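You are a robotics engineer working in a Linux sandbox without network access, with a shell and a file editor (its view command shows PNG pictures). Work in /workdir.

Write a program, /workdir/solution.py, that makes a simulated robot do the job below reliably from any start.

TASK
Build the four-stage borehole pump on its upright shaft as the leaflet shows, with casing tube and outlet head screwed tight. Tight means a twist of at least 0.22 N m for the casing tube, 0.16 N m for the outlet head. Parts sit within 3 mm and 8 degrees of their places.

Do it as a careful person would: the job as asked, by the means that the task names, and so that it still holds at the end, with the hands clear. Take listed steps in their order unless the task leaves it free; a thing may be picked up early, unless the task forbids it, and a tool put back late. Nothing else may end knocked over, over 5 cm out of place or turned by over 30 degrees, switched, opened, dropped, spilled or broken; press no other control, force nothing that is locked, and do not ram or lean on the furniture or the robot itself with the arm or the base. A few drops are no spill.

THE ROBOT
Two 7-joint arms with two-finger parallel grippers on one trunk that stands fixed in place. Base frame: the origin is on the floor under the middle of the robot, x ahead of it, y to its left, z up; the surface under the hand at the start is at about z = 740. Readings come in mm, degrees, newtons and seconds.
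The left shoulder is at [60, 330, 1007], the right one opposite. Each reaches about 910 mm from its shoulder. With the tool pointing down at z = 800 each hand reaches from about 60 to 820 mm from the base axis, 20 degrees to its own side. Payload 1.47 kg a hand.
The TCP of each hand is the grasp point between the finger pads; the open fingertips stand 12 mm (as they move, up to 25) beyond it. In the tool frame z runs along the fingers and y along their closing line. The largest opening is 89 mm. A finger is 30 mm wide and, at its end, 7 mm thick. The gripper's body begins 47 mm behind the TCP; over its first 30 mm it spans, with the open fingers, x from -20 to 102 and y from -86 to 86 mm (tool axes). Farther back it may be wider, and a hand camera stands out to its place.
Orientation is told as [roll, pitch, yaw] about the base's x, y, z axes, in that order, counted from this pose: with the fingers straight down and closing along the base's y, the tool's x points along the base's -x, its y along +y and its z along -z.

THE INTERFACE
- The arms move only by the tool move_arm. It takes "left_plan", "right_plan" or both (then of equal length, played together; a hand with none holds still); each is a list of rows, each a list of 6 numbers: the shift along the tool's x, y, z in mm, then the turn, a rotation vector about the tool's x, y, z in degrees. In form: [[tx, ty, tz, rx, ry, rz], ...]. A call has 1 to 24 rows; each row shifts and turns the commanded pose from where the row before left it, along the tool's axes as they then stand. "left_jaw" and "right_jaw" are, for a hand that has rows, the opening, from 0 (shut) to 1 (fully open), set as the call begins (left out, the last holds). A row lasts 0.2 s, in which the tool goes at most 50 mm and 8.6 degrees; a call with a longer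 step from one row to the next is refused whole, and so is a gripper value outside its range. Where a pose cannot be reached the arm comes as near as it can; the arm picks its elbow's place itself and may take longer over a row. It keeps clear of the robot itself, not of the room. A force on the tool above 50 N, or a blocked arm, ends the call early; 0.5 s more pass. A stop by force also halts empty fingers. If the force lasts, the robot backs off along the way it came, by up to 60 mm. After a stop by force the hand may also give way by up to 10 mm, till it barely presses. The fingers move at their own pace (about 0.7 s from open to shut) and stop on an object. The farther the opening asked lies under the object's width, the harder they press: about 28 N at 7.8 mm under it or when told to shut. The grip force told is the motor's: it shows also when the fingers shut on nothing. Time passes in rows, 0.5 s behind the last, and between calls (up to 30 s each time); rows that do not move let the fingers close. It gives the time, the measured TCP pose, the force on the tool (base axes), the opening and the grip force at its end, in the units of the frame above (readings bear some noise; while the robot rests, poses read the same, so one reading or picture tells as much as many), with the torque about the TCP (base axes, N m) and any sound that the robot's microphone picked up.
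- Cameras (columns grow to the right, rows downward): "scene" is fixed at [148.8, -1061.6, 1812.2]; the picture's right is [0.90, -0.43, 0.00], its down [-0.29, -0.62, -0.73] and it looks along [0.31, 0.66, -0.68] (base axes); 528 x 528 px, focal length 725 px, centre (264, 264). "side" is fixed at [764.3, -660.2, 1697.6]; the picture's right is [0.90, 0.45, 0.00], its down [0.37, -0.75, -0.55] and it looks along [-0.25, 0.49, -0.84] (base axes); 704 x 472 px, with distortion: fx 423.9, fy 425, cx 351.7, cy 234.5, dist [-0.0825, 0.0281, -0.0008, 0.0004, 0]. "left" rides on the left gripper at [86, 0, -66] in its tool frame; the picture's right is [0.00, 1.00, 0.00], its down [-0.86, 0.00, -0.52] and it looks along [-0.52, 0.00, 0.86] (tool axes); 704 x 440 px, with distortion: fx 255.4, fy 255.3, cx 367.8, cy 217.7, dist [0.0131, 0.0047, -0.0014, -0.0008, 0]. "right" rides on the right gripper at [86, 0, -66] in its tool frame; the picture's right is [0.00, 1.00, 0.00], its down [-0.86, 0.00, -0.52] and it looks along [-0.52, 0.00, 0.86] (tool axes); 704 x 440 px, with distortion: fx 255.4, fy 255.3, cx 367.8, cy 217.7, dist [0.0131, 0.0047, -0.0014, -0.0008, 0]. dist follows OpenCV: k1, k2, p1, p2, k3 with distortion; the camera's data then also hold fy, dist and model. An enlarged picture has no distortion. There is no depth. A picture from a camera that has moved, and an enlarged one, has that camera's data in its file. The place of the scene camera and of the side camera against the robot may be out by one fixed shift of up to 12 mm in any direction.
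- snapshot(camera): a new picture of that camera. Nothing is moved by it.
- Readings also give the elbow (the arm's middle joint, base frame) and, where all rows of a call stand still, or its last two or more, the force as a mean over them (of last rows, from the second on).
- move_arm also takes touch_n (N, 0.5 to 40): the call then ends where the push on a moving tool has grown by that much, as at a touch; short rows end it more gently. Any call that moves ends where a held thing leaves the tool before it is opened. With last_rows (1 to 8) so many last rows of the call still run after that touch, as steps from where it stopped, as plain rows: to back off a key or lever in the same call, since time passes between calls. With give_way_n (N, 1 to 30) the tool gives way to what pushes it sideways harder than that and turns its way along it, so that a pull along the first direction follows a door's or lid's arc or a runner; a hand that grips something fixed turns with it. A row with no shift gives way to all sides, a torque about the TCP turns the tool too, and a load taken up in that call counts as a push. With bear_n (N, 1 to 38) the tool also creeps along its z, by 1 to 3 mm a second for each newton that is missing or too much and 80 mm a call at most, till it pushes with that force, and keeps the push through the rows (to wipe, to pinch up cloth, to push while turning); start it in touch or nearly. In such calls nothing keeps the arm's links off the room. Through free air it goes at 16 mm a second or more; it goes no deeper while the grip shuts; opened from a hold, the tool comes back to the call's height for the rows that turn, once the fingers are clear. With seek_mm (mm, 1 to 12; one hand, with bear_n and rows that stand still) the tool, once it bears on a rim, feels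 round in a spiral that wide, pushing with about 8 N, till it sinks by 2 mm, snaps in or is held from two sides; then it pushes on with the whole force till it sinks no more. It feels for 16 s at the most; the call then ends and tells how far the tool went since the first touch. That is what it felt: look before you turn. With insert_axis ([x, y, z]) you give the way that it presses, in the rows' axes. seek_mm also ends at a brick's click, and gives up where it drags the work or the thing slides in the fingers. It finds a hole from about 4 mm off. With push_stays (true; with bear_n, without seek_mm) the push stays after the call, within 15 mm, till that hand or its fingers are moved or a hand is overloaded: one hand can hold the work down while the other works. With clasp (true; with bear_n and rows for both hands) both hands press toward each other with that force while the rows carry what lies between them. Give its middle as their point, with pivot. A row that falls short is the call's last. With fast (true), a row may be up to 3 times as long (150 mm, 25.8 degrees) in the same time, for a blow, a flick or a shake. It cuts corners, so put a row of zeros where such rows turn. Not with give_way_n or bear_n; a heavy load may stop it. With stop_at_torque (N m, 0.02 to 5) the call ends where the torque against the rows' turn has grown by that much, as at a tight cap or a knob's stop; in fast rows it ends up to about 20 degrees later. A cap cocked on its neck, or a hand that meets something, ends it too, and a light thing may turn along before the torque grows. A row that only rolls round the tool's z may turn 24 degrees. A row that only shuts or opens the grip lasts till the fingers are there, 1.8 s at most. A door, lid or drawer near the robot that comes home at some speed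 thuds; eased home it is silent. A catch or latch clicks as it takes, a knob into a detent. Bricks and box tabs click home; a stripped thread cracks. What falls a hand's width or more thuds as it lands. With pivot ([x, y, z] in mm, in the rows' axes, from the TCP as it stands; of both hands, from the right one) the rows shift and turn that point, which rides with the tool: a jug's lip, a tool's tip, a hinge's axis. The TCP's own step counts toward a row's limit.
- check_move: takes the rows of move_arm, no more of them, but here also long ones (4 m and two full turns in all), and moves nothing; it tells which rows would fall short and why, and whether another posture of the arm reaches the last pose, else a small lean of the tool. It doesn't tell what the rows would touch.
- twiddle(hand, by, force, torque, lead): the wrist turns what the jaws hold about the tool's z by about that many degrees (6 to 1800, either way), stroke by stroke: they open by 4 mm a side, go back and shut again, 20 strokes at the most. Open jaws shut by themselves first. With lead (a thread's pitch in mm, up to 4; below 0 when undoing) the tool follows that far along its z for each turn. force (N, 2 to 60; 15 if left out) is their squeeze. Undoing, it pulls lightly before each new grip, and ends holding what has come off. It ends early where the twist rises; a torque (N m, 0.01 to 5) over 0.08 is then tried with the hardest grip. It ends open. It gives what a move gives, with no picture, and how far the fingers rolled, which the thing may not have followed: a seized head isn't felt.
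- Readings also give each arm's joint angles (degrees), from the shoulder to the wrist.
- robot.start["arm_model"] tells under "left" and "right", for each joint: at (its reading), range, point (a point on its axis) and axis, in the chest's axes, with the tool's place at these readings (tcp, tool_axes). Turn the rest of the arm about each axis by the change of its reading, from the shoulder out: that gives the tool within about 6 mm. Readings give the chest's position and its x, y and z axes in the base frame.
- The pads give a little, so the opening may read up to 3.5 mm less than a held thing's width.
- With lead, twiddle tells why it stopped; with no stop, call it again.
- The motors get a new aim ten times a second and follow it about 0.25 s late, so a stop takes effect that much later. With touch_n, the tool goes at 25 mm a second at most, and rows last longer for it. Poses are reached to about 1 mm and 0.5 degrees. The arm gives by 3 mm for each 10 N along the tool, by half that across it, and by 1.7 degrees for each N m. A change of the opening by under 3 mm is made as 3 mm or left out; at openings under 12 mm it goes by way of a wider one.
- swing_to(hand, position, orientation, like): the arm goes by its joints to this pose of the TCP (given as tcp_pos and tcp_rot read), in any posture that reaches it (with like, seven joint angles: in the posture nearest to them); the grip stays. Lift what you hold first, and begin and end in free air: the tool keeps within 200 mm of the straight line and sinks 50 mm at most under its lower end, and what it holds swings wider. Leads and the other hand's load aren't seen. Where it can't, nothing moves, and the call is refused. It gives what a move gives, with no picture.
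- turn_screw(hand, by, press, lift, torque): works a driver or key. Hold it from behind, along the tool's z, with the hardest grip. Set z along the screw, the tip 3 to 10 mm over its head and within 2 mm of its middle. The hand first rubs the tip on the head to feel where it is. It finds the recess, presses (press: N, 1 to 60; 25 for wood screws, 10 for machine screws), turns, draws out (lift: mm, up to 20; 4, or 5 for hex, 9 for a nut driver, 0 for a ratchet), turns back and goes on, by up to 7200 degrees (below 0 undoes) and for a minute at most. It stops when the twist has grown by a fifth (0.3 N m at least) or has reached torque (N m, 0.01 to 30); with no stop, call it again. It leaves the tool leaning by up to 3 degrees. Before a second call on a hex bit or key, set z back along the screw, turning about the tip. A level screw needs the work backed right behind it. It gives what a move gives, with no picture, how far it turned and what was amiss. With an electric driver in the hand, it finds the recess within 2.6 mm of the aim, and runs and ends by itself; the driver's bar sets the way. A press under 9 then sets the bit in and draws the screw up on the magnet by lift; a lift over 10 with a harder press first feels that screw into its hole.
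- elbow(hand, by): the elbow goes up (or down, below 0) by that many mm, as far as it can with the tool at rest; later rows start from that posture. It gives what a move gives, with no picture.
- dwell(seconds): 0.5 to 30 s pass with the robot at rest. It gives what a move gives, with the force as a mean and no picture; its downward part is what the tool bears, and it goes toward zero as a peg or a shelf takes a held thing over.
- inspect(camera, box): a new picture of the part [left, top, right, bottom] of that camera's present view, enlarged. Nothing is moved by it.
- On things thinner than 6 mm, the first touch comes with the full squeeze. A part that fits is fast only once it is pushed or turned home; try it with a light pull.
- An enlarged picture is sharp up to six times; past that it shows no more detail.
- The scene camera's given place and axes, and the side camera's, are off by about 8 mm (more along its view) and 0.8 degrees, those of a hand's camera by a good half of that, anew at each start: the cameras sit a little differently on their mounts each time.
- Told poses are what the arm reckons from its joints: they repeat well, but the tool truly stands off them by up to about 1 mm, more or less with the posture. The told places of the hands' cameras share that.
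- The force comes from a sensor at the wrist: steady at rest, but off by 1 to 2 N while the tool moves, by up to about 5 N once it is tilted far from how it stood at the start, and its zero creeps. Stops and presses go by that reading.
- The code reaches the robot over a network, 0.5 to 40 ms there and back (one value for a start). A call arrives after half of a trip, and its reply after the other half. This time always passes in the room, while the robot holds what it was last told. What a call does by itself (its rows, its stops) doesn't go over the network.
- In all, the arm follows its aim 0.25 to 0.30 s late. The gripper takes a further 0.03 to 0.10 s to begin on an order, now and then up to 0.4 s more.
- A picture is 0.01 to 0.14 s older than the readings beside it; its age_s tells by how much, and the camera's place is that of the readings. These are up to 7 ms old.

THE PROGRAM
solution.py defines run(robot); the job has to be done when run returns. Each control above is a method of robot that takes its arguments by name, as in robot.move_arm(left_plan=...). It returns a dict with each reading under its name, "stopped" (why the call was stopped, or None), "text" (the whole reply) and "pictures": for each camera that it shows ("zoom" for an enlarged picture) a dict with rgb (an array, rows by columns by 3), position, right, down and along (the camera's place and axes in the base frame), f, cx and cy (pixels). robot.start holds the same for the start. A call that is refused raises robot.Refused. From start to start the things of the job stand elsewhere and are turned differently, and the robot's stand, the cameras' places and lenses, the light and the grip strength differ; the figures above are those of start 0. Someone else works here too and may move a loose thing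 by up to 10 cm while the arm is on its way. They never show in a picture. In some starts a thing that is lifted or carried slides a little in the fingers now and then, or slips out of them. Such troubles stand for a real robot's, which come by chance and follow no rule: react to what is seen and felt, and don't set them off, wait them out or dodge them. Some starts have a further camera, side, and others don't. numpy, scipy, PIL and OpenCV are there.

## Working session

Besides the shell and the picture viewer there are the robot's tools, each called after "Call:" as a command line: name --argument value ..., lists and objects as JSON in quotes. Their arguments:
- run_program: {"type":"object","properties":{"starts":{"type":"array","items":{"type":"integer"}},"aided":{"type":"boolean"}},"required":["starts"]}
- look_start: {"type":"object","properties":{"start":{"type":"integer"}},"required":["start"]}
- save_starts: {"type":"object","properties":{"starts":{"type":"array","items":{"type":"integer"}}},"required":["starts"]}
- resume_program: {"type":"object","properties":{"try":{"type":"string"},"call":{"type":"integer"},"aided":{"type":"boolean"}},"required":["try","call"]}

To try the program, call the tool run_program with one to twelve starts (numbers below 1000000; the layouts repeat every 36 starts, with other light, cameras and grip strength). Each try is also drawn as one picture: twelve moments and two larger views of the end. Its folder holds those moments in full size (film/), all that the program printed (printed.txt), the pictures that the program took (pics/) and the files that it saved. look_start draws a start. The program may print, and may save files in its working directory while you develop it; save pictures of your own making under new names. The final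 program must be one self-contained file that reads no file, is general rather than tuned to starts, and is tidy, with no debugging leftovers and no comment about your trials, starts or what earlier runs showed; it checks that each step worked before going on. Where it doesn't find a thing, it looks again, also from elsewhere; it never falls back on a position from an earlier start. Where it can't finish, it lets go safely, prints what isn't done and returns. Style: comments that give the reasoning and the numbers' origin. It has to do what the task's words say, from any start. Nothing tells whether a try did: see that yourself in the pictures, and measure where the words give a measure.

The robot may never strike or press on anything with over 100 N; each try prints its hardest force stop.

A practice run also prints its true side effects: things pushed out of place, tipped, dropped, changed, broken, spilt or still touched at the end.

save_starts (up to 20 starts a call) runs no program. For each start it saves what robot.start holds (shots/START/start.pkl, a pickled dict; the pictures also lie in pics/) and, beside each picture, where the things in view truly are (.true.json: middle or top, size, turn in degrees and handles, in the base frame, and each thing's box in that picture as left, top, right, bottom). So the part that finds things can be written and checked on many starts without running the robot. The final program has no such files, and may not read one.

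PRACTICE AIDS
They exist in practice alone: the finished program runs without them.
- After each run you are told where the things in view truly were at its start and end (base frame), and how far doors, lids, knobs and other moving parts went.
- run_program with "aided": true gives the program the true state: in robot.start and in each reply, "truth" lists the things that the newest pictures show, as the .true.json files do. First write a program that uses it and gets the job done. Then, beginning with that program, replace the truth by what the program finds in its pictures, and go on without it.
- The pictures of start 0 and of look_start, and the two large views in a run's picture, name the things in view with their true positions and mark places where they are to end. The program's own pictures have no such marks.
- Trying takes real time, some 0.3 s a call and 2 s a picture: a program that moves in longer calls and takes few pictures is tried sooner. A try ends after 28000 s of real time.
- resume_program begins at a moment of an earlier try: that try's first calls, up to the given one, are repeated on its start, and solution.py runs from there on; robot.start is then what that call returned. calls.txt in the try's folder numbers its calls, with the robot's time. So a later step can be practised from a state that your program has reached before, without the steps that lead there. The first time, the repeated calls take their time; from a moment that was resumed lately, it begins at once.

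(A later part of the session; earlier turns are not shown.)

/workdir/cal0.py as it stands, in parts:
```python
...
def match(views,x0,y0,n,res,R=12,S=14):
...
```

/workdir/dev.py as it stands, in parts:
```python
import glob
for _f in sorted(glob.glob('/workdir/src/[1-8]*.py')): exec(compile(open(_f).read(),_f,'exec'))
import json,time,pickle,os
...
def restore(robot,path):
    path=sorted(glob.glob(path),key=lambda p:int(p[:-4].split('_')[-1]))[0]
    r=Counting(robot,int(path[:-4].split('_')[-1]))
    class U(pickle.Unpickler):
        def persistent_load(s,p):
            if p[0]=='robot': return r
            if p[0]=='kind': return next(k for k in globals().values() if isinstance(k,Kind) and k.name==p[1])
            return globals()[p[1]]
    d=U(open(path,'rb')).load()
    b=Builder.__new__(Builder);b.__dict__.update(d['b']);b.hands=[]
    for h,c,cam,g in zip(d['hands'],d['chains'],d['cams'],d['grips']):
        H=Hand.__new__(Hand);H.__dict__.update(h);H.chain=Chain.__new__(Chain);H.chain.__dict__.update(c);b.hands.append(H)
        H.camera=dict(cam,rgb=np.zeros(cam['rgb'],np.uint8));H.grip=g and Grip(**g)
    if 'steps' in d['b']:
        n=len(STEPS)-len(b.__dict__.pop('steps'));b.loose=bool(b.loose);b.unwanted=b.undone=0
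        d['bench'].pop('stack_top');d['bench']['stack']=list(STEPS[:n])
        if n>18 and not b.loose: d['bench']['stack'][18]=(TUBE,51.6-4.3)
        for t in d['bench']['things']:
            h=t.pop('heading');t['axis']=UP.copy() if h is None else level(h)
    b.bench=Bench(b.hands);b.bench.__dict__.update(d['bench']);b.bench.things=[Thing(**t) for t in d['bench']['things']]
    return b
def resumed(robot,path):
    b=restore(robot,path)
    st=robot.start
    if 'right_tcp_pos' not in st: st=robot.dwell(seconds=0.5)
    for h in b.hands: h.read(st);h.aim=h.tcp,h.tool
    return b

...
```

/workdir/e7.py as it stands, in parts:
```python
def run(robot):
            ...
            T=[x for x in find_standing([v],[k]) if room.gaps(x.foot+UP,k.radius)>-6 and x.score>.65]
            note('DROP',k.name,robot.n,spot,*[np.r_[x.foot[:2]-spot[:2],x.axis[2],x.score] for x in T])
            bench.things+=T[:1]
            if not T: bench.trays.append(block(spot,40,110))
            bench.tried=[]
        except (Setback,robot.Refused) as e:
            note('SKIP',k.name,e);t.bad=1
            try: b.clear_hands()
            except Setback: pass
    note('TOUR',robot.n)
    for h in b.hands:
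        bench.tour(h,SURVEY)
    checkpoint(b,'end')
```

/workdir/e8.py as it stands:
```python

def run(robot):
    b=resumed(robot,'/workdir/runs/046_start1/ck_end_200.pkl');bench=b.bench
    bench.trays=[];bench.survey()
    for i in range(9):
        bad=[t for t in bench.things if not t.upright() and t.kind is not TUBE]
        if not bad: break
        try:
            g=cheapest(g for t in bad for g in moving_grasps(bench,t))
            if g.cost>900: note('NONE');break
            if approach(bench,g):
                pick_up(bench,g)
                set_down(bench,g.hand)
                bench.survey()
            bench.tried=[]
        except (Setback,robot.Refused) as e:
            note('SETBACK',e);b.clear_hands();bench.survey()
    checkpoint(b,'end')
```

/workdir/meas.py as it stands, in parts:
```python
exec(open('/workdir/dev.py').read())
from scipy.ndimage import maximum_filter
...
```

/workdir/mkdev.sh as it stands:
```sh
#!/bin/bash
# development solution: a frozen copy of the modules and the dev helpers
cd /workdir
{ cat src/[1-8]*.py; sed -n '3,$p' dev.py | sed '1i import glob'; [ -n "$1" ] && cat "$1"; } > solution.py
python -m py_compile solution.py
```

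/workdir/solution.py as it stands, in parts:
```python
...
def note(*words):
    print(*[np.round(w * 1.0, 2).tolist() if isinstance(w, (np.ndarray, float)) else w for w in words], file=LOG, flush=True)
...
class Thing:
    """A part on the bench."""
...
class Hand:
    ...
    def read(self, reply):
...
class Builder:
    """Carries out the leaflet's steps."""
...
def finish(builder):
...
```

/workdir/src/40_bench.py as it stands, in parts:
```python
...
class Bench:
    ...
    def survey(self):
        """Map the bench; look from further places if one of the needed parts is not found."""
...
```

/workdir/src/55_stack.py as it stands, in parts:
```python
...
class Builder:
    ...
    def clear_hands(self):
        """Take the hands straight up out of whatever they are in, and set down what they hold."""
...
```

```bash
cd /workdir; cat src/55_stack.py; cat e4.py; cat tl.sh; cat lg.sh; cat ed.py
```

```text
# ------------------------------------------------------------ building the pump

SEATED = 1.7            # heights by touch are good to 1.4 mm; a part that rides on a rim is 3 mm high
TRIES = 7               # of one step in a row
MOST_UNDONE = 8         # parts taken off again, in all
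MOST_HANDLINGS = 8      # of one part on the bench, in one try

# What shows the axis once the shaft's tip is covered.
GUIDES = {SPIDER: SLEEVE, SEAT: SPIDER, POPPET: SEAT, TUBE: SEAT, HEAD: TUBE}


class Builder:
    """Carries out the leaflet's steps."""

    def __init__(self, robot):
        self.robot = robot
        self.hands = [Hand(robot, "right"), Hand(robot, "left")]
        self.bench = Bench(self.hands)
        self.loose = False                    # whether the last part that went on has yet to be tightened
        self.unwanted = 0                     # so many of the last parts have to come off again
        self.undone = 0
        self.flats = 0.0                      # heading of one of the shaft's flats

    def left_to_do(self):
        """The steps from here to the end, as (words, method)."""
        stack = [kind for kind, _ in self.bench.stack]
        kept = len(stack) - self.unwanted
        steps = [(f"take off the {kind.name}", self.take_off) for kind in reversed(stack[kept:])]
        if self.loose and not self.unwanted:
            steps.append((f"tighten the {stack[-1].name}", self.tighten))
        for kind, _ in STEPS[kept:]:
            steps.append((f"fit the {kind.name}", self.fit))
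            if kind in TIGHT:
                steps.append((f"tighten the {kind.name}", self.tighten))
        return steps

    def build(self):
        """Do what is left to do, until all is done or a step has failed time and again."""
        failures = 0
        while self.left_to_do() and failures < TRIES and self.undone <= MOST_UNDONE:
            words, step = self.left_to_do()[0]
            if not failures: checkpoint(self, f"{len(self.bench.stack)}{words[0]}{words[1]}")  # dev
            try:
                if failures or self.bench.axis is None:
                    self.clear_hands()
                    self.bench.survey()
                step()
                failures, self.bench.tried = 0, []
            except (Setback, self.robot.Refused) as why:
                print(f"{words}: {why}")
                note("SETBACK", words, why)
                failures += 1

    def clear_hands(self):
        """Take the hands straight up out of whatever they are in, and set down what they hold."""
        for hand in self.hands:
            lowest = hand.bottom()[2] if hand.grip else hand.tcp[2] - 30
            if not hand.grip:
                hand.jaws(hand.opening + 10)
            hand.rise(hand.tcp[2] + BENCH + self.bench.top() + HEADROOM - lowest)
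            if hand.grip:
                set_down(self.bench, hand)

    # ---- adding a part

    def fit(self):
        """Put the next part on the pump."""
        bench = self.bench
        kind, height = STEPS[len(bench.stack)]
        if bench.missing()[kind]:
            # A part that left the fingers and is not on the bench may have gone down the shaft.
            hand, axis = self.come_over_pump(kind, height)
            excess = self.press(hand, kind, axis, height)
        else:
            hand = self.fetch(kind)
            axis = self.bring_over(hand, height)
            excess = self.lower(hand, axis, height)
            if kind is HEAD and excess < -THREAD_TRAVEL / 2:
                self.reject(1, "the head finds no thread, so the tube is upside down")
                self.clear_hands()
                return
            hand.jaws(hand.opening + 8)
            if abs(excess) > SEATED:
                excess = self.press(hand, kind, axis, height)
        hand.rise(hand.tcp[2] + bench.top() + HEADROOM - height - max(excess, 0))
        # A head that has found no thread is shown up by turning it.
        if excess < -SEATED - (THREAD_TRAVEL if kind is HEAD else 0):
            raise Setback("it is not in its place")
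        placed = excess < SEATED and self.shows_in_place(hand, kind, axis + height * UP)
        bench.stack.append((kind, height if placed else height + excess))
        self.loose = kind in TIGHT
        if not placed:
            self.reject(1, f"the {kind.name} has not gone home")

    def reject(self, count, why):
        print(why.capitalize())
        note("REJECT", count, why)
        self.unwanted = count

    def fetch(self, kind):
        """Pick up a part of this kind, ready to be fitted; returns the hand that holds it. One that
        is not upright is first turned, and one that is hard to get at is stood on a free spot."""
        bench, moved = self.bench, False
        for _ in range(MOST_HANDLINGS):
            things = [thing for thing in bench.things if thing.kind is kind]
            grasp = fitting = cheapest(grasp for thing in things if thing.upright() for grasp in upright_grasps(bench, thing))
            if fitting.cost > 15 and not moved:
                moving = cheapest(grasp for thing in things for grasp in moving_grasps(bench, thing))
                grasp = moving if moving.cost < fitting.cost - 8 else fitting
            if grasp.cost > 60:
                # It may have fallen against another part, which then has to go first.
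                near = [other for other in bench.things if other.kind is not kind
                        and any(np.linalg.norm(other.foot - thing.foot) < other.extent() + 70 for thing in things)]
                grasp = cheapest([grasp, *(grasp for other in near for grasp in moving_grasps(bench, other))])
            if grasp.cost >= OUT_OF_REACH:
                raise Setback("it cannot be reached")
            if not approach(bench, grasp):
                continue
            pick_up(bench, grasp)
            if grasp is fitting:
                return grasp.hand
            moved = grasp.thing in things and grasp.thing.upright()
            if not set_down(bench, grasp.hand):
                bench.survey()
        raise Setback("it does not come to stand upright")

    def bring_over(self, hand, height):
        """Bring the held part onto the axis, just above the pump and with its bore turned to fit.
        Part and axis are measured from one pose, so that the arm's and the camera's errors cancel."""
        bench, grip = self.bench, hand.grip
        turns = np.arange(-150.0, 151, 10)
        if grip.kind is IMPELLER:
            turns = wrap(self.flats - bearing(hand.tool @ grip.flats), 60) + np.arange(-120, 121, 60)
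        tools = turn(np.outer(turns, UP)) @ hand.aim[1]
        homes = bench.axis + height * UP - tools @ grip.foot
        # The camera looks past the front of the part, or down through the tube.
        back = 0 if grip.kind is TUBE else grip.kind.radius + 16
        lookouts = homes + (bench.top() + 15 - height) * UP - back * level(bearing(tools[:, :, 1]) + 90)
        costs = hand.carrying_costs(bench.room(hand, pump=False), hand.joints, grip, [(lookouts, tools), (homes, tools)])
        best = np.argmin(costs + np.abs(turns) / 100)
        note("  carry", turns[best], costs[best])
        if costs[best] >= OUT_OF_REACH:
            raise Setback("it cannot be brought to the pump as it is held")
        hand.go(lookouts[best], tools[best], within=4)
        self.measure_load(hand)
        axis = self.find_axis(hand, grip.kind)
        if axis is None:
            raise Setback("the pump's axis does not show")
        tool = hand.aim[1]
        if grip.kind is IMPELLER:
            tool = turn(wrap(self.flats - bearing(hand.tool @ grip.flats), 60) * UP) @ tool
        tool = uprighted(tool, grip.axis)
        hand.go(axis + (bench.top() + 12) * UP - tool @ grip.foot, tool)
        return axis

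    def measure_load(self, hand):
        """See where the part sits in the fingers."""
        grip, kind, expected = hand.grip, hand.grip.kind, hand.foot()
        view = hand.close_up(Thing(kind, expected).focus(), kind.radius + 10)
        outline = held_outline(kind, hand.tool[:, 1])
        # From above, height shows only as size: to about 1.5 mm, and not at all for small parts.
        foot, score = fit([view], outline, expected, (4, 4, 9 if kind.radius > 10 else 0))
        note("  held", foot - expected, score)
        if abs(foot[2] - expected[2]) < 1.5:
            foot, score = fit([view], outline, at_height(foot, expected[2]), (1, 1, 0), 3)
        if score < 0.4:
            raise Setback("it does not sit right in the fingers")
        if kind is TUBE:
            # Its lower rim shows from inside, and tells whether it hangs straight.
            rim, score = fit([view], round_outline([(kind.rings[0][0], 0)]), foot, (4, 4, 0))
            note("  rim", rim - foot, score)
            if score > 0.5:
                grip.axis, foot = unit(foot + kind.height * UP - rim) @ hand.tool, rim
        grip.foot = (foot - hand.tcp) @ hand.tool
        if kind is IMPELLER:
            grip.flats = level(find_bore(view, foot, bearing(hand.tool @ grip.flats), 12)) @ hand.tool

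    def find_axis(self, hand, kind):
        """The foot of the pump's axis as this hand's camera sees it, or None."""
        axis = self.bench.axis
        if kind in GUIDES:
            guide = Thing(GUIDES[kind], axis + dict(self.bench.stack)[GUIDES[kind]] * UP)
            view = hand.close_up(guide.focus(), guide.kind.radius + 8)
            seen, score = fit([view], round_outline(guide.rings()[:2]), guide.foot, (3, 3, 0))
        else:
            view = hand.close_up(axis + SHAFT_TOP * UP, 15)
            start = *(axis + SHAFT_TOP * UP), 0
            (*seen, self.flats), score = fit([view], polygon_outline(6, TIP_APOTHEM), start, (3, 3, 0, 30))
        note("  axis", hand.name, at_height(seen, BENCH) - axis, self.flats, score)
        return at_height(seen, BENCH) if score > 0.5 else None

    def lower(self, hand, axis, height):
        """Take the held part down the axis till it touches. Returns how far above its own height
        that was; a little too high, it may be home all the same, having slid down in the fingers."""
        def excess():
            return hand.foot()[2] - BENCH - height
        for attempt in range(3):
            if attempt:
                hand.go(hand.tcp + at_height(axis - hand.foot(), 3))
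            # A touch is only felt for sure when the move would go on by 10 mm.
            touched = hand.feel_down(excess() + 10)
            note("  down", touched, excess(), hand.foot() - axis)
            if not touched or abs(excess()) > SEATED:
                self.measure_load(hand)
            if touched and excess() < SEATED:
                break
        note("PUT", hand.grip.kind.name, height, excess())
        if not touched or excess() > 12:
            raise Setback("it does not go home")
        return excess()

    def come_over_pump(self, kind, height):
        """Bring an empty hand over the axis, as if it had brought this part. Returns it and the axis."""
        bench = self.bench
        grasp = cheapest(upright_grasps(bench, Thing(kind, bench.axis + height * UP), pump=False))
        above = bench.axis + grasp.offset + (max(bench.top(), height + kind.height) + 2 * HEADROOM - kind.low) * UP
        bench.record_try(grasp.hand, grasp.thing.foot + grasp.offset, grasp.tool)
        bench.call(grasp.hand, above, grasp.tool, grasp.hand.chain.solve(above, grasp.tool, grasp.joints)[0][0])
        axis = self.find_axis(grasp.hand, kind)
        return grasp.hand, bench.axis if axis is None else axis

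    def press(self, hand, kind, axis, height):
        """Press on a part with the fingertips' lowest edges; returns how far above its height it is."""
        radius, face, _ = kind.bands[0]
        # The tips are 7 mm thick, and have to pass the shaft.
        opening = max(2 * radius - 7, 2 * SHAFT_RADIUS + 1.5)
        edge = hand.aim[1] @ [-FINGER_HALF_WIDTH, 0, finger_reach(opening)]
        goal = axis + (height + face) * UP - edge
        hand.go(at_height(hand.aim[0], max(hand.aim[0][2], goal[2] + 15)), within=4)
        hand.go(at_height(goal, hand.aim[0][2]), opening=opening)
        hand.feel_down(hand.aim[0][2] - goal[2] + 12)
        excess = hand.tcp[2] - goal[2]
        note("  pressed", kind.name, hand.stopped is not None, excess)
        hand.go(hand.aim[0] + 4 * UP, within=4, opening=kind.width + 12)
        return excess

    def shows_in_place(self, hand, kind, home):
        hand.go(hand.aim[0] - 8 * level(bearing(hand.tool[:, 1]) + 90), within=4, opening=FULL_OPENING)
        view = hand.close_up(home + kind.height * UP, kind.radius + 12)
        foot, score = fit([view], round_outline(kind.rings), home, (3, 3, 4.5 if kind is HEAD else 0))
        note("  placed", foot - home, score)
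        return score > 0.35 and np.linalg.norm((foot - home)[:2]) < 2.5

    # ---- screwing, and taking off

    def tighten(self):
        """Turn the tube or the head down till it holds more than the twist asked."""
        kind, height = self.bench.stack[-1]
        # A third more than asked allows for the sensor's error and for the thread's settling.
        turned, stopped = self.twiddle(1, TIGHT[kind] * 4 / 3)
        if stopped and "rose to the torque" not in stopped:
            raise Setback("the turning was stopped")
        if not stopped:
            self.reject(2 if kind is HEAD else 1, f"the {kind.name} finds no thread")
        elif turned < 0.6 * 360 * THREAD_TRAVEL / THREAD_LEAD:
            self.reject(1, f"the {kind.name} jams on its thread")
        else:
            self.bench.stack[-1], self.loose = (kind, height - THREAD_TRAVEL), False

    def twiddle(self, sense, torque):
        """Turn the tube or the head from above until something ends that, or for twice as long as
        its thread can be, and let go of it. Returns how far it has turned, and why that ended."""
        bench = self.bench
        kind, height = bench.stack[-1]
        # The pads then lie on the tube's wall below its thread, or on the head's flats.
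        tcp = bench.axis + (height + kind.height - (12 if kind is TUBE else -8)) * UP
        tools = attitude(np.arange(-180.0, 180, 5), np.zeros(72))
        choices = []
        for hand in self.hands:
            joints, reached = hand.chain.solve(np.tile(tcp, (len(tools), 1)), tools)
            # With the last joint at zero, the strokes can be long in both directions.
            costs = posture_cost(joints) + (joints[:, 6] / 20) ** 2 + OUT_OF_REACH * ~reached
            choices.append((costs.min(), hand, tools[costs.argmin()], joints[costs.argmin()]))
        _, hand, tool, joints = min(choices, key=lambda choice: choice[0])
        bench.call(hand, tcp + 60 * UP, tool, hand.chain.solve(tcp + 60 * UP, tool, joints)[0][0])
        if not hand.line(tcp, touch_n=TOUCH, opening=kind.width + 20):
            raise Setback("something is in the fingers' way")
        turned = 0
        for _ in range(3):
            reply = self.robot.twiddle(hand=hand.name, by=sense * 720, force=20, torque=torque, lead=sense * THREAD_LEAD)
            note_move("twiddle", hand, reply, reply["fingers rolled"])
            hand.read(reply)
            hand.aim = hand.tcp, hand.tool
            turned += abs(reply["fingers rolled"])
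            if hand.stopped:
                break
        note("SCREWED", kind.name, turned, hand.stopped)
        hand.jaws(FULL_OPENING)
        hand.rise(hand.tcp[2] + 60)
        return turned, reply["stopped"]

    def take_off(self):
        """Take the last part off the pump again, and set it down."""
        bench = self.bench
        kind, height = bench.stack[-1]
        if kind in TIGHT:
            self.twiddle(-1, 3 * TIGHT[kind])
            height = dict(STEPS)[kind]
        hand, axis = self.come_over_pump(kind, height)
        tool = hand.aim[1]
        tcp = axis + (height + kind.low) * UP - tool @ [-FINGER_HALF_WIDTH, 0, finger_reach(kind.width)]
        hand.go(at_height(tcp, hand.aim[0][2]), opening=kind.width + 12)
        hand.line(tcp, touch_n=TOUCH)
        # From here on it counts as a loose part, wherever it may be.
        bench.stack.pop()
        self.unwanted, self.undone, self.loose = self.unwanted - 1, self.undone + 1, False
        upward, foot = UP @ hand.tool, (bench.axis + height * UP - hand.tcp) @ hand.tool
        # The tube's ends look alike, but only one takes the head: it goes back on the other way up.
        foot, axis = (foot + kind.height * upward, -upward) if kind is TUBE else (foot, upward)
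        hand.take(Grip(kind, kind.width, foot, axis, upward))
        bench.lifted = [Thing(kind, bench.axis, hand.tool @ hand.grip.axis, sure=True)]
        # Slowly, so that nothing under it is dragged along.
        if not hand.line(hand.aim[0] + (bench.top() + 5 - height) * UP, touch_n=2 * TOUCH):
            hand.jaws(hand.opening + 10)
            raise Setback("it does not come off")
        self.clear_hands()


def run(robot):
    robot = Counting(robot)  # dev
    builder = Builder(robot)
    finish(builder)


def finish(builder):
    robot = builder.robot
    builder.build()
    left = [words for words, _ in builder.left_to_do()]
    print("Not done: " + ", ".join(left) if left else "The pump is built; casing tube and outlet head are tight.")
    try:
        builder.clear_hands()
        for hand in builder.hands:
            builder.bench.park(hand)
    except (Setback, robot.Refused) as why:
        print("The hands could not be taken aside:", why)

def run(robot):
    b=resumed(robot,'/workdir/runs/031_start9/ck_19_443.pkl')
    finish(b)
#!/bin/bash
./lg.sh $1 170 | grep -v -e CHECKP -e calib -e '^  shut' -e CLOSE -e ignored| sed -e 's/-0\.0\([], ]\)/0\1/g; s/\.0\([],]\)/\1/g' | awk '/^TAKE/{printf "\nT %s %s %s c%s", $3,$(NF-6),$(NF-2),$NF; next} /^  located/{printf " L%s", $(NF-1); next} /^  turned/{printf " t%s",$NF; next} /^SET DOWN/{printf " S%s",$5; next} /^  stood/{printf " z%s",$NF; next} /^SEE/{printf " -> %s", index($0,"(")?substr($0,index($0,"(")):"?"; next} /^  refused/{printf " R"; next} {printf " | %s",$0}'; echo
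#!/bin/bash
# compact view of a run's log
grep -v -e picture -e '^  rows' -e '^  swing' -e '^    ' $1/log.txt | cut -c1-${2:-200}
def sub(f,a,b,cnt=1):
    import glob
    f=glob.glob('/workdir/src/'+f+'*')[0]
    s=open(f).read(); assert a in s,(f,a); open(f,'w').write(s.replace(a,b,cnt))
```

```bash
cd /workdir; grep -n "note" src/*.py | grep -v "^src/10_basics" | grep -v -E ":\s+note(_move)?\(" ; grep -n "# dev" src/*.py; grep -n "as why" -A2 src/*.py
```

```text
src/10_basics.py:32:# dev{
src/12_parts.py:84:LOOSE_KINDS = TUBE, HEAD, STRAINER, SPIDER, DIFFUSER, SEAT, CUP, IMPELLER, POPPET, SPACER, SLEEVE  # dev
src/40_bench.py:138:            else:  # dev
src/55_stack.py:44:            if not failures: checkpoint(self, f"{len(self.bench.stack)}{words[0]}{words[1]}")  # dev
src/55_stack.py:322:    robot = Counting(robot)  # dev
src/30_hand.py:240:            except self.robot.Refused as why:
src/30_hand.py-241-                note("  refused", why, start, end)
src/30_hand.py-242-                continue
--
src/40_bench.py:84:            except Setback as why:
src/40_bench.py-85-                note("  tour", why)
src/40_bench.py-86-                continue
--
src/55_stack.py:51:            except (Setback, self.robot.Refused) as why:
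src/55_stack.py-52-                print(f"{words}: {why}")
src/55_stack.py-53-                note("SETBACK", words, why)
--
src/55_stack.py:336:    except (Setback, robot.Refused) as why:
src/55_stack.py-337-        print("The hands could not be taken aside:", why)
```

```bash
cd /workdir; cat > mkfinal.py <<'EOF'
"""Builds the final, self-contained solution.py from src."""
import glob,re,sys,ast
text=''.join(open(f).read() for f in sorted(glob.glob('/workdir/src/[1-8]*.py')))
text=re.sub(r'# dev\{.*?# \}dev\n','',text,flags=re.S)
out=[]
for l in text.split('\n'):
    if l.rstrip().endswith('# dev') or re.match(r'\s*(for t in [\w.]+: )?note(_move)?\(',l): continue
    out.append(l)
text='\n'.join(out)
text=text.replace("except self.robot.Refused as why:\n                continue","except self.robot.Refused:\n                continue")
text=text.replace("except Setback as why:\n                continue","except Setback:\n                continue")
text=text.replace("    builder = Builder(robot)\n    finish(builder)\n\n\ndef finish(builder):\n    robot = builder.robot\n","    builder = Builder(robot)\n")
text=re.sub(r'\n{4,}','\n\n\n',text)
text=re.sub(r'\n\n\n(# The shaft is a hexagon)',r'\n\n\1',text)
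assert 'note(' not in text and 'dev' not in re.findall(r'\w+',text)
ast.parse(text)
open(sys.argv[1] if len(sys.argv)>1 else '/workdir/solution.py','w').write(text)
print(len(text.split('\n')),'lines; longest',max(map(len,text.split('\n'))))
EOF
python mkfinal.py /tmp/final.py; python -m pyflakes /tmp/final.py 2>&1 | head; python - <<'EOF'
import re
s=open('/workdir/dev.py').read()
s=s.replace("b.bench.things=[Thing(**t) for t in d['bench']['things']]","b.bench.things=[Thing(**{k:v for k,v in t.items() if k!='bad'}) for t in d['bench']['things']]")
open('/workdir/dev.py','w').write(s)
EOF
./mkdev.sh e8.py
```

```text
1666 lines; longest 128
python3.13: No module named pyflakes
```

Call:
resume_program --try "046_start1" --call 200

```text
start 1: the program ran to its end; ended at 697 s after 182 calls; force stops 0; side effects: none; picture: runs/048_start1/film.png
truly, at the start (base frame, mm): strainer ring middle [769.0, 168.0, 753.0], turned -165.0 degrees; thrust spacer middle [424.0, -100.0, 746.0], turned -156.0 degrees; stage cup middle [539.0, -60.0, 748.0], turned 16.0 degrees; stage impeller middle [455.0, -252.0, 750.0], turned -165.0 degrees; stage diffuser middle [690.0, -26.0, 746.0], turned -6.0 degrees; stage cup middle [663.0, 90.0, 748.0], turned -6.0 degrees; stage impeller middle [316.0, -144.0, 750.0], turned 72.0 degrees; stage diffuser middle [777.0, -315.0, 746.0], turned -16.0 degrees; stage cup middle [629.0, 244.0, 748.0], turned -131.0 degrees; stage impeller middle [660.0, -134.0, 750.0], turned -172.0 degrees; stage diffuser middle [770.0, -86.0, 746.0], turned -105.0 degrees; stage cup middle [518.0, 227.0, 748.0], turned -135.0 degrees; stage impeller middle [543.0, -186.0, 750.0], turned -14.0 degrees; stage diffuser middle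 [658.0, -242.0, 746.0], turned 127.0 degrees; bearing sleeve middle [407.0, 207.0, 745.0], turned 161.0 degrees; bearing spider middle [501.0, 133.0, 749.0], turned -23.0 degrees
truly, at the end (base frame, mm): strainer ring middle [769.0, 168.0, 753.0], turned -165.0 degrees; thrust spacer middle [424.0, -100.0, 746.0], turned -156.0 degrees; stage cup middle [539.0, -60.0, 748.0], turned 16.0 degrees; stage impeller middle [484.0, 369.0, 753.0], turned 73.0 degrees; stage diffuser middle [690.0, -26.0, 746.0], turned -6.0 degrees; stage cup middle [663.0, 90.0, 748.0], turned -6.0 degrees; stage impeller middle [415.0, -434.0, 750.0], turned 19.0 degrees; stage diffuser middle [777.0, -315.0, 746.0], turned -16.0 degrees; stage cup middle [629.0, 244.0, 748.0], turned -131.0 degrees; stage impeller middle [405.0, -194.0, 750.0], turned -115.0 degrees; stage diffuser middle [770.0, -86.0, 746.0], turned -105.0 degrees; stage cup middle [518.0, 227.0, 748.0], turned -135.0 degrees; stage impeller middle [543.0, -186.0, 750.0], turned -14.0 degrees; stage diffuser middle [658.0, -242.0, 746.0], turned 127.0 degrees; bearing sleeve middle [407.0, 207.0, 745.0], turned 161.0 degrees; bearing spider middle [501.0, 133.0, 749.0], turned -23.0 degrees
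```

```bash
cd /workdir; ./lg.sh runs/048_start1 190; cat runs/048_start1/printed.txt | tail
```

```text
  leaflet 979
  lying stage impeller 20 [486.96, 369.29, -37.88, 0.71] [440.64, -216.56, 161.56, 0.69] [622.12, -397.98, 162.27, 0.66] [271.23, 68.13, 12.14, 0.11] [555.42, -366.42, 172.66, 0.08]
  lying stage impeller 20 [440.64, -216.56, 161.56, 0.69] [622.12, -397.98, 162.27, 0.66] [271.23, 68.13, 12.14, 0.11] [555.42, -366.42, 172.66, 0.08] [276.74, 46.28, -0.85, 0.08]
  lying stage impeller 20 [622.12, -397.98, 162.27, 0.66] [271.23, 68.13, 12.14, 0.11] [555.42, -366.42, 172.66, 0.08] [276.74, 46.28, -0.85, 0.08] [464.59, -25.47, -1.17, 0.08]
  lying poppet 1 [510.84, 385.92, 2.58, 0.55]
  lying casing tube 17 [552.05, -368.4, 87.18, 0.77] [372.22, 601.09, 1.2, 0.28] [416.61, 11.55, 89.74, 0.13] [482.72, 472.58, 90.96, 0.12] [369.21, 457.59, 89.29, 0.11]
MAP [567.0, 39.31, 740.0] (array([831.,  70., 740.]), np.float64(0.0)) []
TAKE stage impeller [440.64, -216.56, 740.0] [-0.66, 0.22, -0.72] left heading -18.44 lean 62.0 59.0 7.75
  turned by -1.06
  located [3.78, -0.44, 0.0] 0.42 True
  turned by -0.71
  located [-0.59, -0.1, 0.0] 0.43 True
  shut 42.9
SET DOWN stage impeller 3.3 [400.0, -200.0, 740.0] 177.0 [-0.44, -0.39, 0.81]
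  stood [0.24, 0.22, -1.55]
  leaflet 960
  lying stage impeller 14 [487.12, 369.35, -38.23, 0.71] [622.17, -398.2, 162.38, 0.65] [271.15, 68.14, 11.56, 0.1] [483.41, 491.62, 157.67, 0.1] [555.73, -356.88, -179.89, 0.08]
  lying stage impeller 14 [622.17, -398.2, 162.38, 0.65] [271.15, 68.14, 11.56, 0.1] [483.41, 491.62, 157.67, 0.1] [555.73, -356.88, -179.89, 0.08] [364.48, 49.14, -131.53, 0.08]
  lying poppet 1 [511.22, 386.04, 1.82, 0.56]
  lying casing tube 15 [551.85, -368.34, 87.14, 0.75] [256.69, -20.66, 80.64, 0.12] [510.21, 446.42, 108.8, 0.12] [369.0, 456.99, 89.39, 0.11] [354.82, 23.85, 88.05, 0.1]
MAP [567.0, 39.31, 740.0] (array([831.65,  70.75, 740.  ]), np.float64(-0.5)) []
TAKE stage impeller [622.17, -398.2, 740.0] [-0.67, 0.21, -0.72] right heading -17.62 lean 0.0 59.0 40.62
  turned by 5.85
  located [0.3, -0.52, 0.0] 0.56 True
  turned by 0.35
  located [-0.1, -0.15, 0.0] 0.66 True
  shut 42.9
SET DOWN stage impeller 0.62 [680.0, -380.0, 740.0] 90.0 [-0.67, 0.21, -0.72]
  stood [0.45, -0.23, -0.4]
  leaflet 977
  lying stage impeller 10 [487.21, 369.32, -37.38, 0.72] [680.0, -379.31, 160.93, 0.68] [329.41, 622.29, 115.75, 0.1] [556.13, -354.61, 178.37, 0.09] [425.97, -19.28, 164.47, 0.06]
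  lying stage impeller 10 [680.0, -379.31, 160.93, 0.68] [329.41, 622.29, 115.75, 0.1] [556.13, -354.61, 178.37, 0.09] [425.97, -19.28, 164.47, 0.06]
  lying poppet 1 [510.95, 385.98, 1.46, 0.56]
  lying casing tube 21 [551.79, -368.26, 87.23, 0.76] [624.01, 597.45, 0.05, 0.32] [648.35, 597.49, -0.05, 0.31] [372.04, 601.32, 1.34, 0.28] [326.48, 548.64, 91.9, 0.14]
MAP [567.0, 39.31, 740.0] (array([831.,  68., 740.]), np.float64(0.0)) []
TAKE stage impeller [680.0, -379.31, 740.0] [-0.66, 0.23, -0.72] right heading -19.07 lean 0.0 59.0 41.93
  turned by 6.56
  located [0.44, -1.56, 0.0] 0.53 True
  turned by 5.2
  located [0.3, 0.49, 0.0] 0.61 True
  shut 42.9
SET DOWN stage impeller 1.93 [420.0, 0.0, 740.0] 90.0 [-0.66, 0.23, -0.72]
  stood [0.17, -0.47, -0.1]
  leaflet 923
  lying stage impeller 28 [487.45, 369.34, -38.65, 0.7] [419.76, 0.44, 155.44, 0.55] [438.83, -38.08, -57.71, 0.16] [434.61, -42.3, -54.19, 0.13] [273.86, 58.0, 0.65, 0.1]
  lying stage impeller 28 [419.76, 0.44, 155.44, 0.55] [438.83, -38.08, -57.71, 0.16] [434.61, -42.3, -54.19, 0.13] [273.86, 58.0, 0.65, 0.1] [293.65, -249.0, -6.29, 0.1]
  lying poppet 1 [511.58, 386.02, 2.83, 0.56]
  lying casing tube 18 [551.72, -368.36, 87.23, 0.75] [633.23, 597.21, 0.0, 0.33] [367.81, 601.07, 1.29, 0.28] [526.24, 16.83, 30.55, 0.18] [316.12, 549.59, 105.05, 0.13]
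MAP [567.0, 39.31, 740.0] (array([829.,  72., 740.]), np.float64(0.0)) []
TAKE stage impeller [419.76, 0.44, 740.0] [-0.64, 0.29, -0.72] right heading 155.44 lean -30.0 59.0 6.96
  turned by 6.21
  located [-1.19, 0.15, 0.0] 0.4 True
  turned by 5.91
  located [1.73, -0.94, 0.0] 0.54 True
  shut 42.9
SET DOWN stage impeller 6.82 [420.0, -420.0, 740.0] 177.0 [0.29, 0.63, 0.72]
  stood [-0.18, -0.77, -0.31]
  leaflet 1004
  lying stage impeller 15 [486.81, 369.13, -37.73, 0.7] [619.64, 562.0, 13.71, 0.13] [588.92, 532.07, -6.86, 0.13] [270.97, 66.94, 8.31, 0.1] [556.03, -353.23, 169.61, 0.09]
  lying poppet 1 [510.36, 385.79, 1.31, 0.56]
  lying casing tube 15 [551.88, -368.23, 87.28, 0.77] [624.47, 597.45, 0.05, 0.32] [559.03, 597.45, 0.05, 0.31] [365.46, 601.0, 1.29, 0.28] [416.46, 11.88, 89.81, 0.12]
MAP [567.0, 39.31, 740.0] (array([831.,  72., 740.]), np.float64(0.0)) []
NONE
CHECKPOINT end 382
```

View /workdir/runs/048_start1/film.png

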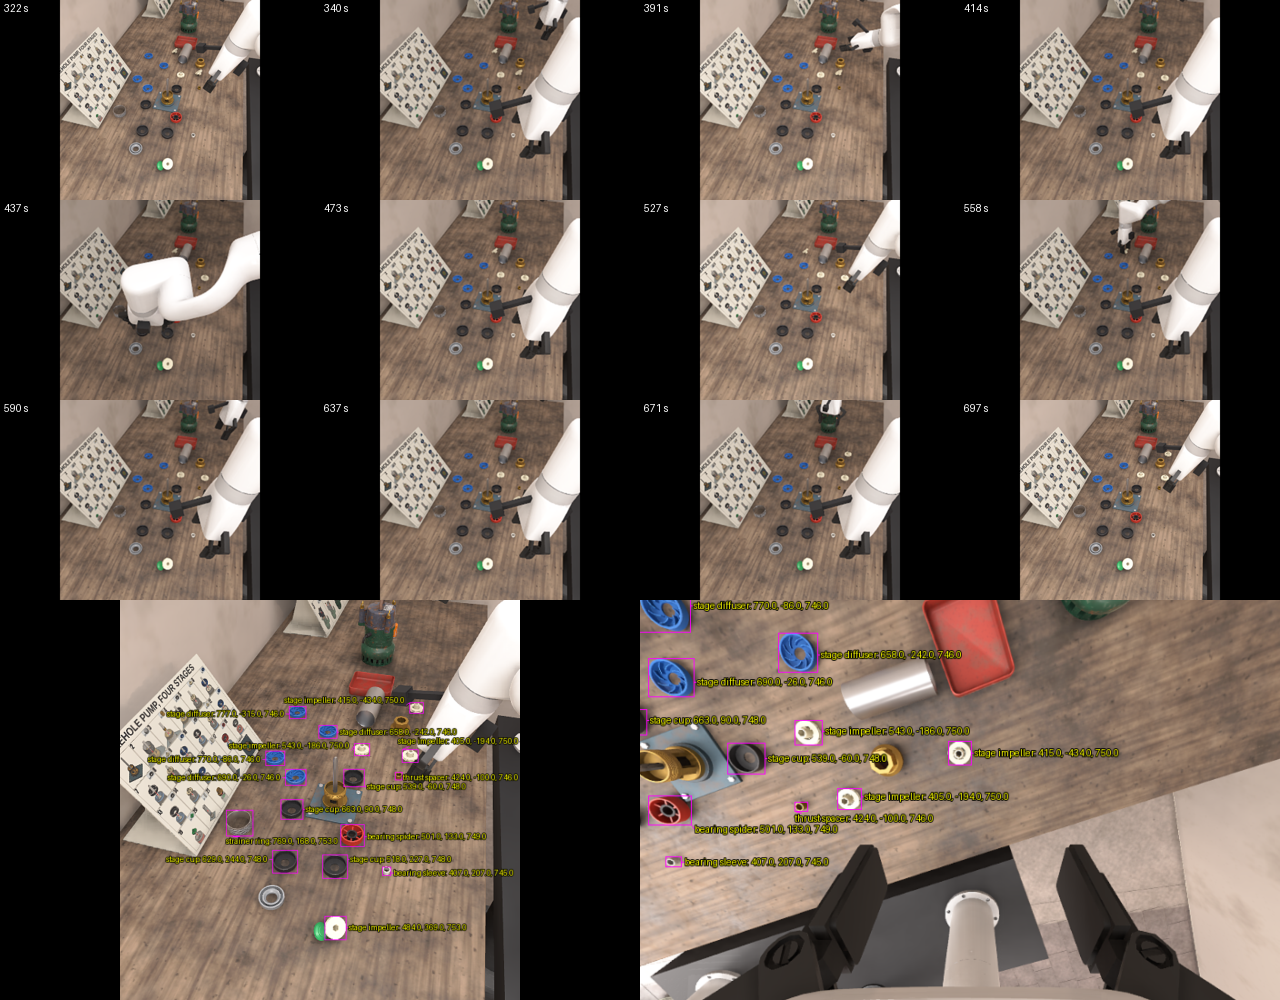

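```bash
cd /workdir; ls runs/045_start12/ck_* | tail -4; ls runs/045_start2/ck_* | tail -8; sed -n '474,490p' runs/045_start12/calls.txt | cut -c1-150; cat > e4.py <<'EOF'

def run(robot):
    b=resumed(robot,'/workdir/runs/045_start12/ck_19fi_476.pkl')
    b.bench.trays=[]
    b.clear_hands();b.bench.survey()
    finish(b)
EOF
./mkdev.sh e4.py
```

```text
runs/045_start12/ck_6fi_139.pkl
runs/045_start12/ck_7fi_157.pkl
runs/045_start12/ck_8fi_175.pkl
runs/045_start12/ck_9fi_206.pkl
runs/045_start2/ck_2fi_64.pkl
runs/045_start2/ck_3fi_82.pkl
runs/045_start2/ck_4fi_100.pkl
runs/045_start2/ck_5fi_117.pkl
runs/045_start2/ck_6fi_136.pkl
runs/045_start2/ck_7fi_154.pkl
runs/045_start2/ck_8fi_171.pkl
runs/045_start2/ck_9fi_191.pkl
474 784.0 s twiddle
475 785.0 s move_arm
476 786.1 s move_arm
477 790.8 s swing_to
478 790.8 s inspect
479 790.8 s inspect
480 792.5 s move_arm
481 796.0 s move_arm
482 796.1 s inspect
483 797.9 s move_arm
484 799.7 s move_arm
485 800.7 s move_arm
486 801.5 s move_arm
487 802.9 s move_arm
488 805.6 s swing_to
489 805.6 s inspect
490 807.6 s swing_to
```

Call:
resume_program --try "045_start12" --call 487

```text
start 12: the program ran to its end; ended at 1544 s after 236 calls; force stops 0; side effects: none; picture: runs/049_start12/film.png
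truly, at the start (base frame, mm): strainer ring middle [772.0, 382.0, 753.0], turned 140.0 degrees; thrust spacer middle [526.0, -158.0, 746.0], turned 102.0 degrees; stage cup middle [544.0, 420.0, 748.0], turned -180.0 degrees; stage impeller middle [585.0, 128.0, 750.0], turned 128.0 degrees; stage diffuser middle [815.0, -114.0, 746.0], turned -2.0 degrees; stage cup middle [638.0, -49.0, 748.0], turned -118.0 degrees; stage impeller middle [718.0, 68.0, 750.0], turned -88.0 degrees; stage diffuser middle [463.0, -259.0, 746.0], turned 130.0 degrees; stage cup middle [690.0, 284.0, 748.0], turned -166.0 degrees; stage impeller middle [471.0, -49.0, 750.0], turned -111.0 degrees; stage diffuser middle [798.0, -30.0, 746.0], turned -21.0 degrees; stage cup middle [464.0, 279.0, 748.0], turned -94.0 degrees; stage impeller middle [546.0, -217.0, 750.0], turned -154.0 degrees; stage diffuser middle [726.0, -197.0, 746.0], turned 81.0 degrees; bearing sleeve middle [618.0, 198.0, 745.0], turned -56.0 degrees; bearing spider middle [451.0, 103.0, 749.0], turned -75.0 degrees
truly, at the end (base frame, mm): strainer ring middle [616.0, 40.0, 775.0], turned 130.0 degrees; thrust spacer middle [615.0, 40.0, 794.0], turned 117.0 degrees; stage cup middle [615.0, 39.0, 871.0], turned 155.0 degrees; stage impeller middle [615.0, 40.0, 855.0], turned 90.0 degrees; stage diffuser middle [615.0, 39.0, 838.0], turned 7.0 degrees; stage cup middle [615.0, 39.0, 827.0], turned -119.0 degrees; stage impeller middle [615.0, 40.0, 833.0], turned -89.0 degrees; stage diffuser middle [615.0, 39.0, 860.0], turned 162.0 degrees; stage cup middle [615.0, 39.0, 849.0], turned 174.0 degrees; stage impeller middle [615.0, 40.0, 877.0], turned -88.0 degrees; stage diffuser middle [615.0,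 40.0, 816.0], turned 8.0 degrees; stage cup middle [615.0, 40.0, 805.0], turned -113.0 degrees; stage impeller middle [615.0, 40.0, 811.0], turned -90.0 degrees; stage diffuser middle [615.0, 39.0, 882.0], turned 125.0 degrees; bearing sleeve middle [615.0, 40.0, 893.0], turned -58.0 degrees; bearing spider middle [615.0, 39.0, 894.0], turned -89.0 degrees
fit the outlet head: it slipped out of the fingers
fit the outlet head: it slipped out of the fingers
The head finds no thread, so the tube is upside down
The pump is built; casing tube and outlet head are tight.
```

```bash
cd /workdir; ./lg.sh runs/049_start12 190 | grep -v -e lying -e leaflet -e ignored
```

```text
MAP [614.0, 38.75, 740.0] (array([879.,  68., 740.]), np.float64(0.0)) []
CHECKPOINT 19fi 503
TAKE outlet head [678.11, -194.65, 740.0] [-0.0, -0.0, -1.0] right heading -45.0 lean 44.0 75.6 2.39
  faces 0.64 0.8
  located [-0.15, 0.67, 0.0] 0.8 True
  located [-0.05, 0.25, 0.0] 0.81 True
  shut 59.5
SET DOWN outlet head 1.13 [600.0, -260.0, 740.0] 205.3 [-0.67, 0.67, -0.33]
  stood [0.97, 0.17, 0.21]
TAKE outlet head [600.97, -259.83, 740.0] [-0.67, 0.67, -0.32] right heading 134.9 lean -30.0 75.6 9.24
  turned by 2.66
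  located [1.48, 3.19, 0.0] 0.43 True
  turned by 3.0
  located [0.0, -0.25, 0.0] 0.61 True
  shut 59.3
  EVENT 883.4 [601.3, -255.7, 987.9] stopped in row 6 (right hand): the held thing left the tool; the commanded pose is now the measured one ['heard: thud']
LOST right [601.3, -255.7, 987.9] 0.0
SETBACK fit the outlet head it slipped out of the fingers
MAP [614.0, 38.75, 740.0] (array([879.,  68., 740.]), np.float64(0.0)) []
TAKE outlet head [630.47, -239.21, 740.0] [-0.93, -0.2, -0.32] right heading 12.14 lean 62.0 75.6 19.56
  turned by 0.46
  located [0.37, 0.22, 0.0] 0.58 True
  turned by -0.08
  located [-0.05, -0.15, 0.0] 0.6 True
  shut 59.3
  EVENT 940.3 [627.6, -240.4, 985.5] stopped in row 6 (right hand): the held thing left the tool; the commanded pose is now the measured one ['heard: thud']
LOST right [627.6, -240.4, 985.5] 0.0
SETBACK fit the outlet head it slipped out of the fingers
MAP [614.0, 38.75, 740.0] (array([879.,  70., 740.]), np.float64(0.0)) []
TAKE outlet head [503.5, -227.74, 740.0] [0.0, 0.0, 1.0] left heading 255.0 lean 44.0 58 0.67
  faces 0.86 0.4
  located [0.3, 1.04, 0.0] 0.86 True
  located [0.1, -0.05, 0.0] 0.78 True
  shut 41.6
  carry 30.0 1.07
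  held [-1.63, 0.54, -0.78] 0.75
  axis left [0.15, 0.85, 0.0] -30.37 0.68
  down True -3.78 [0.07, 0.3, 174.82]
  held [0.0, 0.0, -1.22] 0.76
PUT outlet head 178.6 -3.78
REJECT 1 the head finds no thread, so the tube is upside down
SET DOWN outlet head 25.99 [620.0, 200.0, 740.0] 205.3 [0.0, -0.0, 1.0]
  stood [0.57, 0.0, 0.16]
CHECKPOINT 19ta 611
  twiddle right 615 1084.2 -720.0 tcp [615.5, 39.6, 916.2] err [1.5, 0.85, 2.9] j [30, 44, 5, 63, -3, 74, 0] F [0.2, -0.1, 0.1] w 74.1  
  twiddle right 616 1149.1 -720.0 tcp [614.2, 38.1, 919.5] err [-1.3, -1.5, 3.3] j [30, 43, 6, 63, -4, 74, 0] F [0.1, 0.0, 0.0] w 74.9  
  twiddle right 617 1216.9 -720.0 tcp [615.0, 38.1, 922.9] err [0.8, 0.0, 3.4] j [29, 43, 7, 62, -4, 74, -1] F [0.0, 0.1, 0.0] w 74.1  
SCREWED casing tube 2160.0 None
  axis right [0.44, -0.52, 0.0] -30.37 0.67
  shut 59.5
SET DOWN casing tube 28.65 [480.0, 160.0, 740.0] 205.0 [-0.0, 0.0, -1.0]
  stood [0.2, 0.45, 0.2]
CHECKPOINT 18fi 632
TAKE casing tube [480.2, 160.45, 740.0] [-0.0, -0.0, -1.0] right heading -30.0 lean 78.0 76 3.94
  located [-0.81, 0.0, 0.0] 0.96 True
  located [-0.15, 0.44, 0.0] 0.73 True
  shut 59.3
SET DOWN casing tube 2.03 [480.0, 160.0, 740.0] 205.0 [-0.87, 0.5, -0.0]
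  stood [0.17, 0.74, 0.14]
TAKE casing tube [480.17, 160.74, 740.0] [-0.87, 0.5, 0.0] right heading -29.98 lean 30.0 76 2.19
  turned by 0.79
  located [0.74, 4.0, 0.0] 0.43 True
  turned by -0.19
  located [-1.93, -2.67, 0.0] 0.41 True
  shut 59.5
SET DOWN casing tube 1.31 [460.0, -20.0, 740.0] 205.0 [-0.0, -0.0, 1.0]
  stood [1.18, 0.08, -0.03]
TAKE casing tube [461.18, -19.92, 740.0] [0.0, 0.0, 1.0] left heading -90.0 lean 44.0 75.5 1.45
  located [-1.78, 0.44, 0.0] 0.96 True
  located [0.35, 0.15, 0.0] 0.77 True
  shut 59.5
  carry 20.0 1.41
  held [-1.68, 0.44, 0.22] 0.79
  rim [0.99, 0.49, 0.0] 0.74
  axis left [-0.48, -0.07, 0.0] -30.37 0.74
  down True 0.85 [0.77, 0.91, 52.45]
PUT casing tube 51.6 0.85
  placed [0.56, 0.93, 0.0] 0.96
CHECKPOINT 19ti 677
  twiddle right 681 1390.1 720.0 tcp [615.0, 39.7, 916.1] err [1.0, 0.95, -1.5] j [29, 44, 8, 62, -6, 74, 1] F [0.5, -0.3, -0.1] w 74.1  
  twiddle right 682 1425.7 352.0 tcp [615.1, 39.8, 915.7] err [0.1, 0.1, -0.4] j [28, 44, 11, 62, -8, 75, -6] F [0.3, 0.0, -0.2] w 74.9 the twist at the wrist rose to the torque asked for 
  EVENT 1425.7 [615.1, 39.8, 915.7] the twist at the wrist rose to the torque asked for []
SCREWED casing tube 1072.0 the twist at the wrist rose to the torque asked for
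CHECKPOINT 19fi 684
TAKE outlet head [620.57, 200.0, 740.0] [0.0, 0.0, 1.0] right heading -7.5 lean 44.0 58 0.41
  faces 0.86 0.53
  located [-0.74, 0.3, 0.0] 0.86 True
  located [0.0, -0.05, 0.0] 0.76 True
  shut 42.1
  carry 0.0 0.71
  held [-0.05, -0.49, -1.67] 0.73
  axis right [-0.11, 0.26, 0.0] -30.37 0.69
  down True -1.07 [0.15, 0.16, 177.53]
PUT outlet head 178.6 -1.07
  placed [0.07, 0.26, -2.0] 0.77
CHECKPOINT 20ti 702
  twiddle left 706 1509.4 720.0 tcp [614.6, 39.4, 967.0] err [0.6, 0.65, -2.6] j [24, 32, 6, 72, -4, 76, 0] F [-1.3, -0.3, 0.8] w 63.2  
  twiddle left 707 1537.5 298.0 tcp [616.0, 40.2, 965.9] err [1.4, 0.8, -1.1] j [10, 34, 25, 72, -14, 76, -108] F [-1.3, -0.2, 0.6] w 62.9 the twist at the wrist rose to the torque asked for
  EVENT 1537.5 [616.0, 40.2, 965.9] the twist at the wrist rose to the torque asked for []
SCREWED outlet head 1018.0 the twist at the wrist rose to the torque asked for
```

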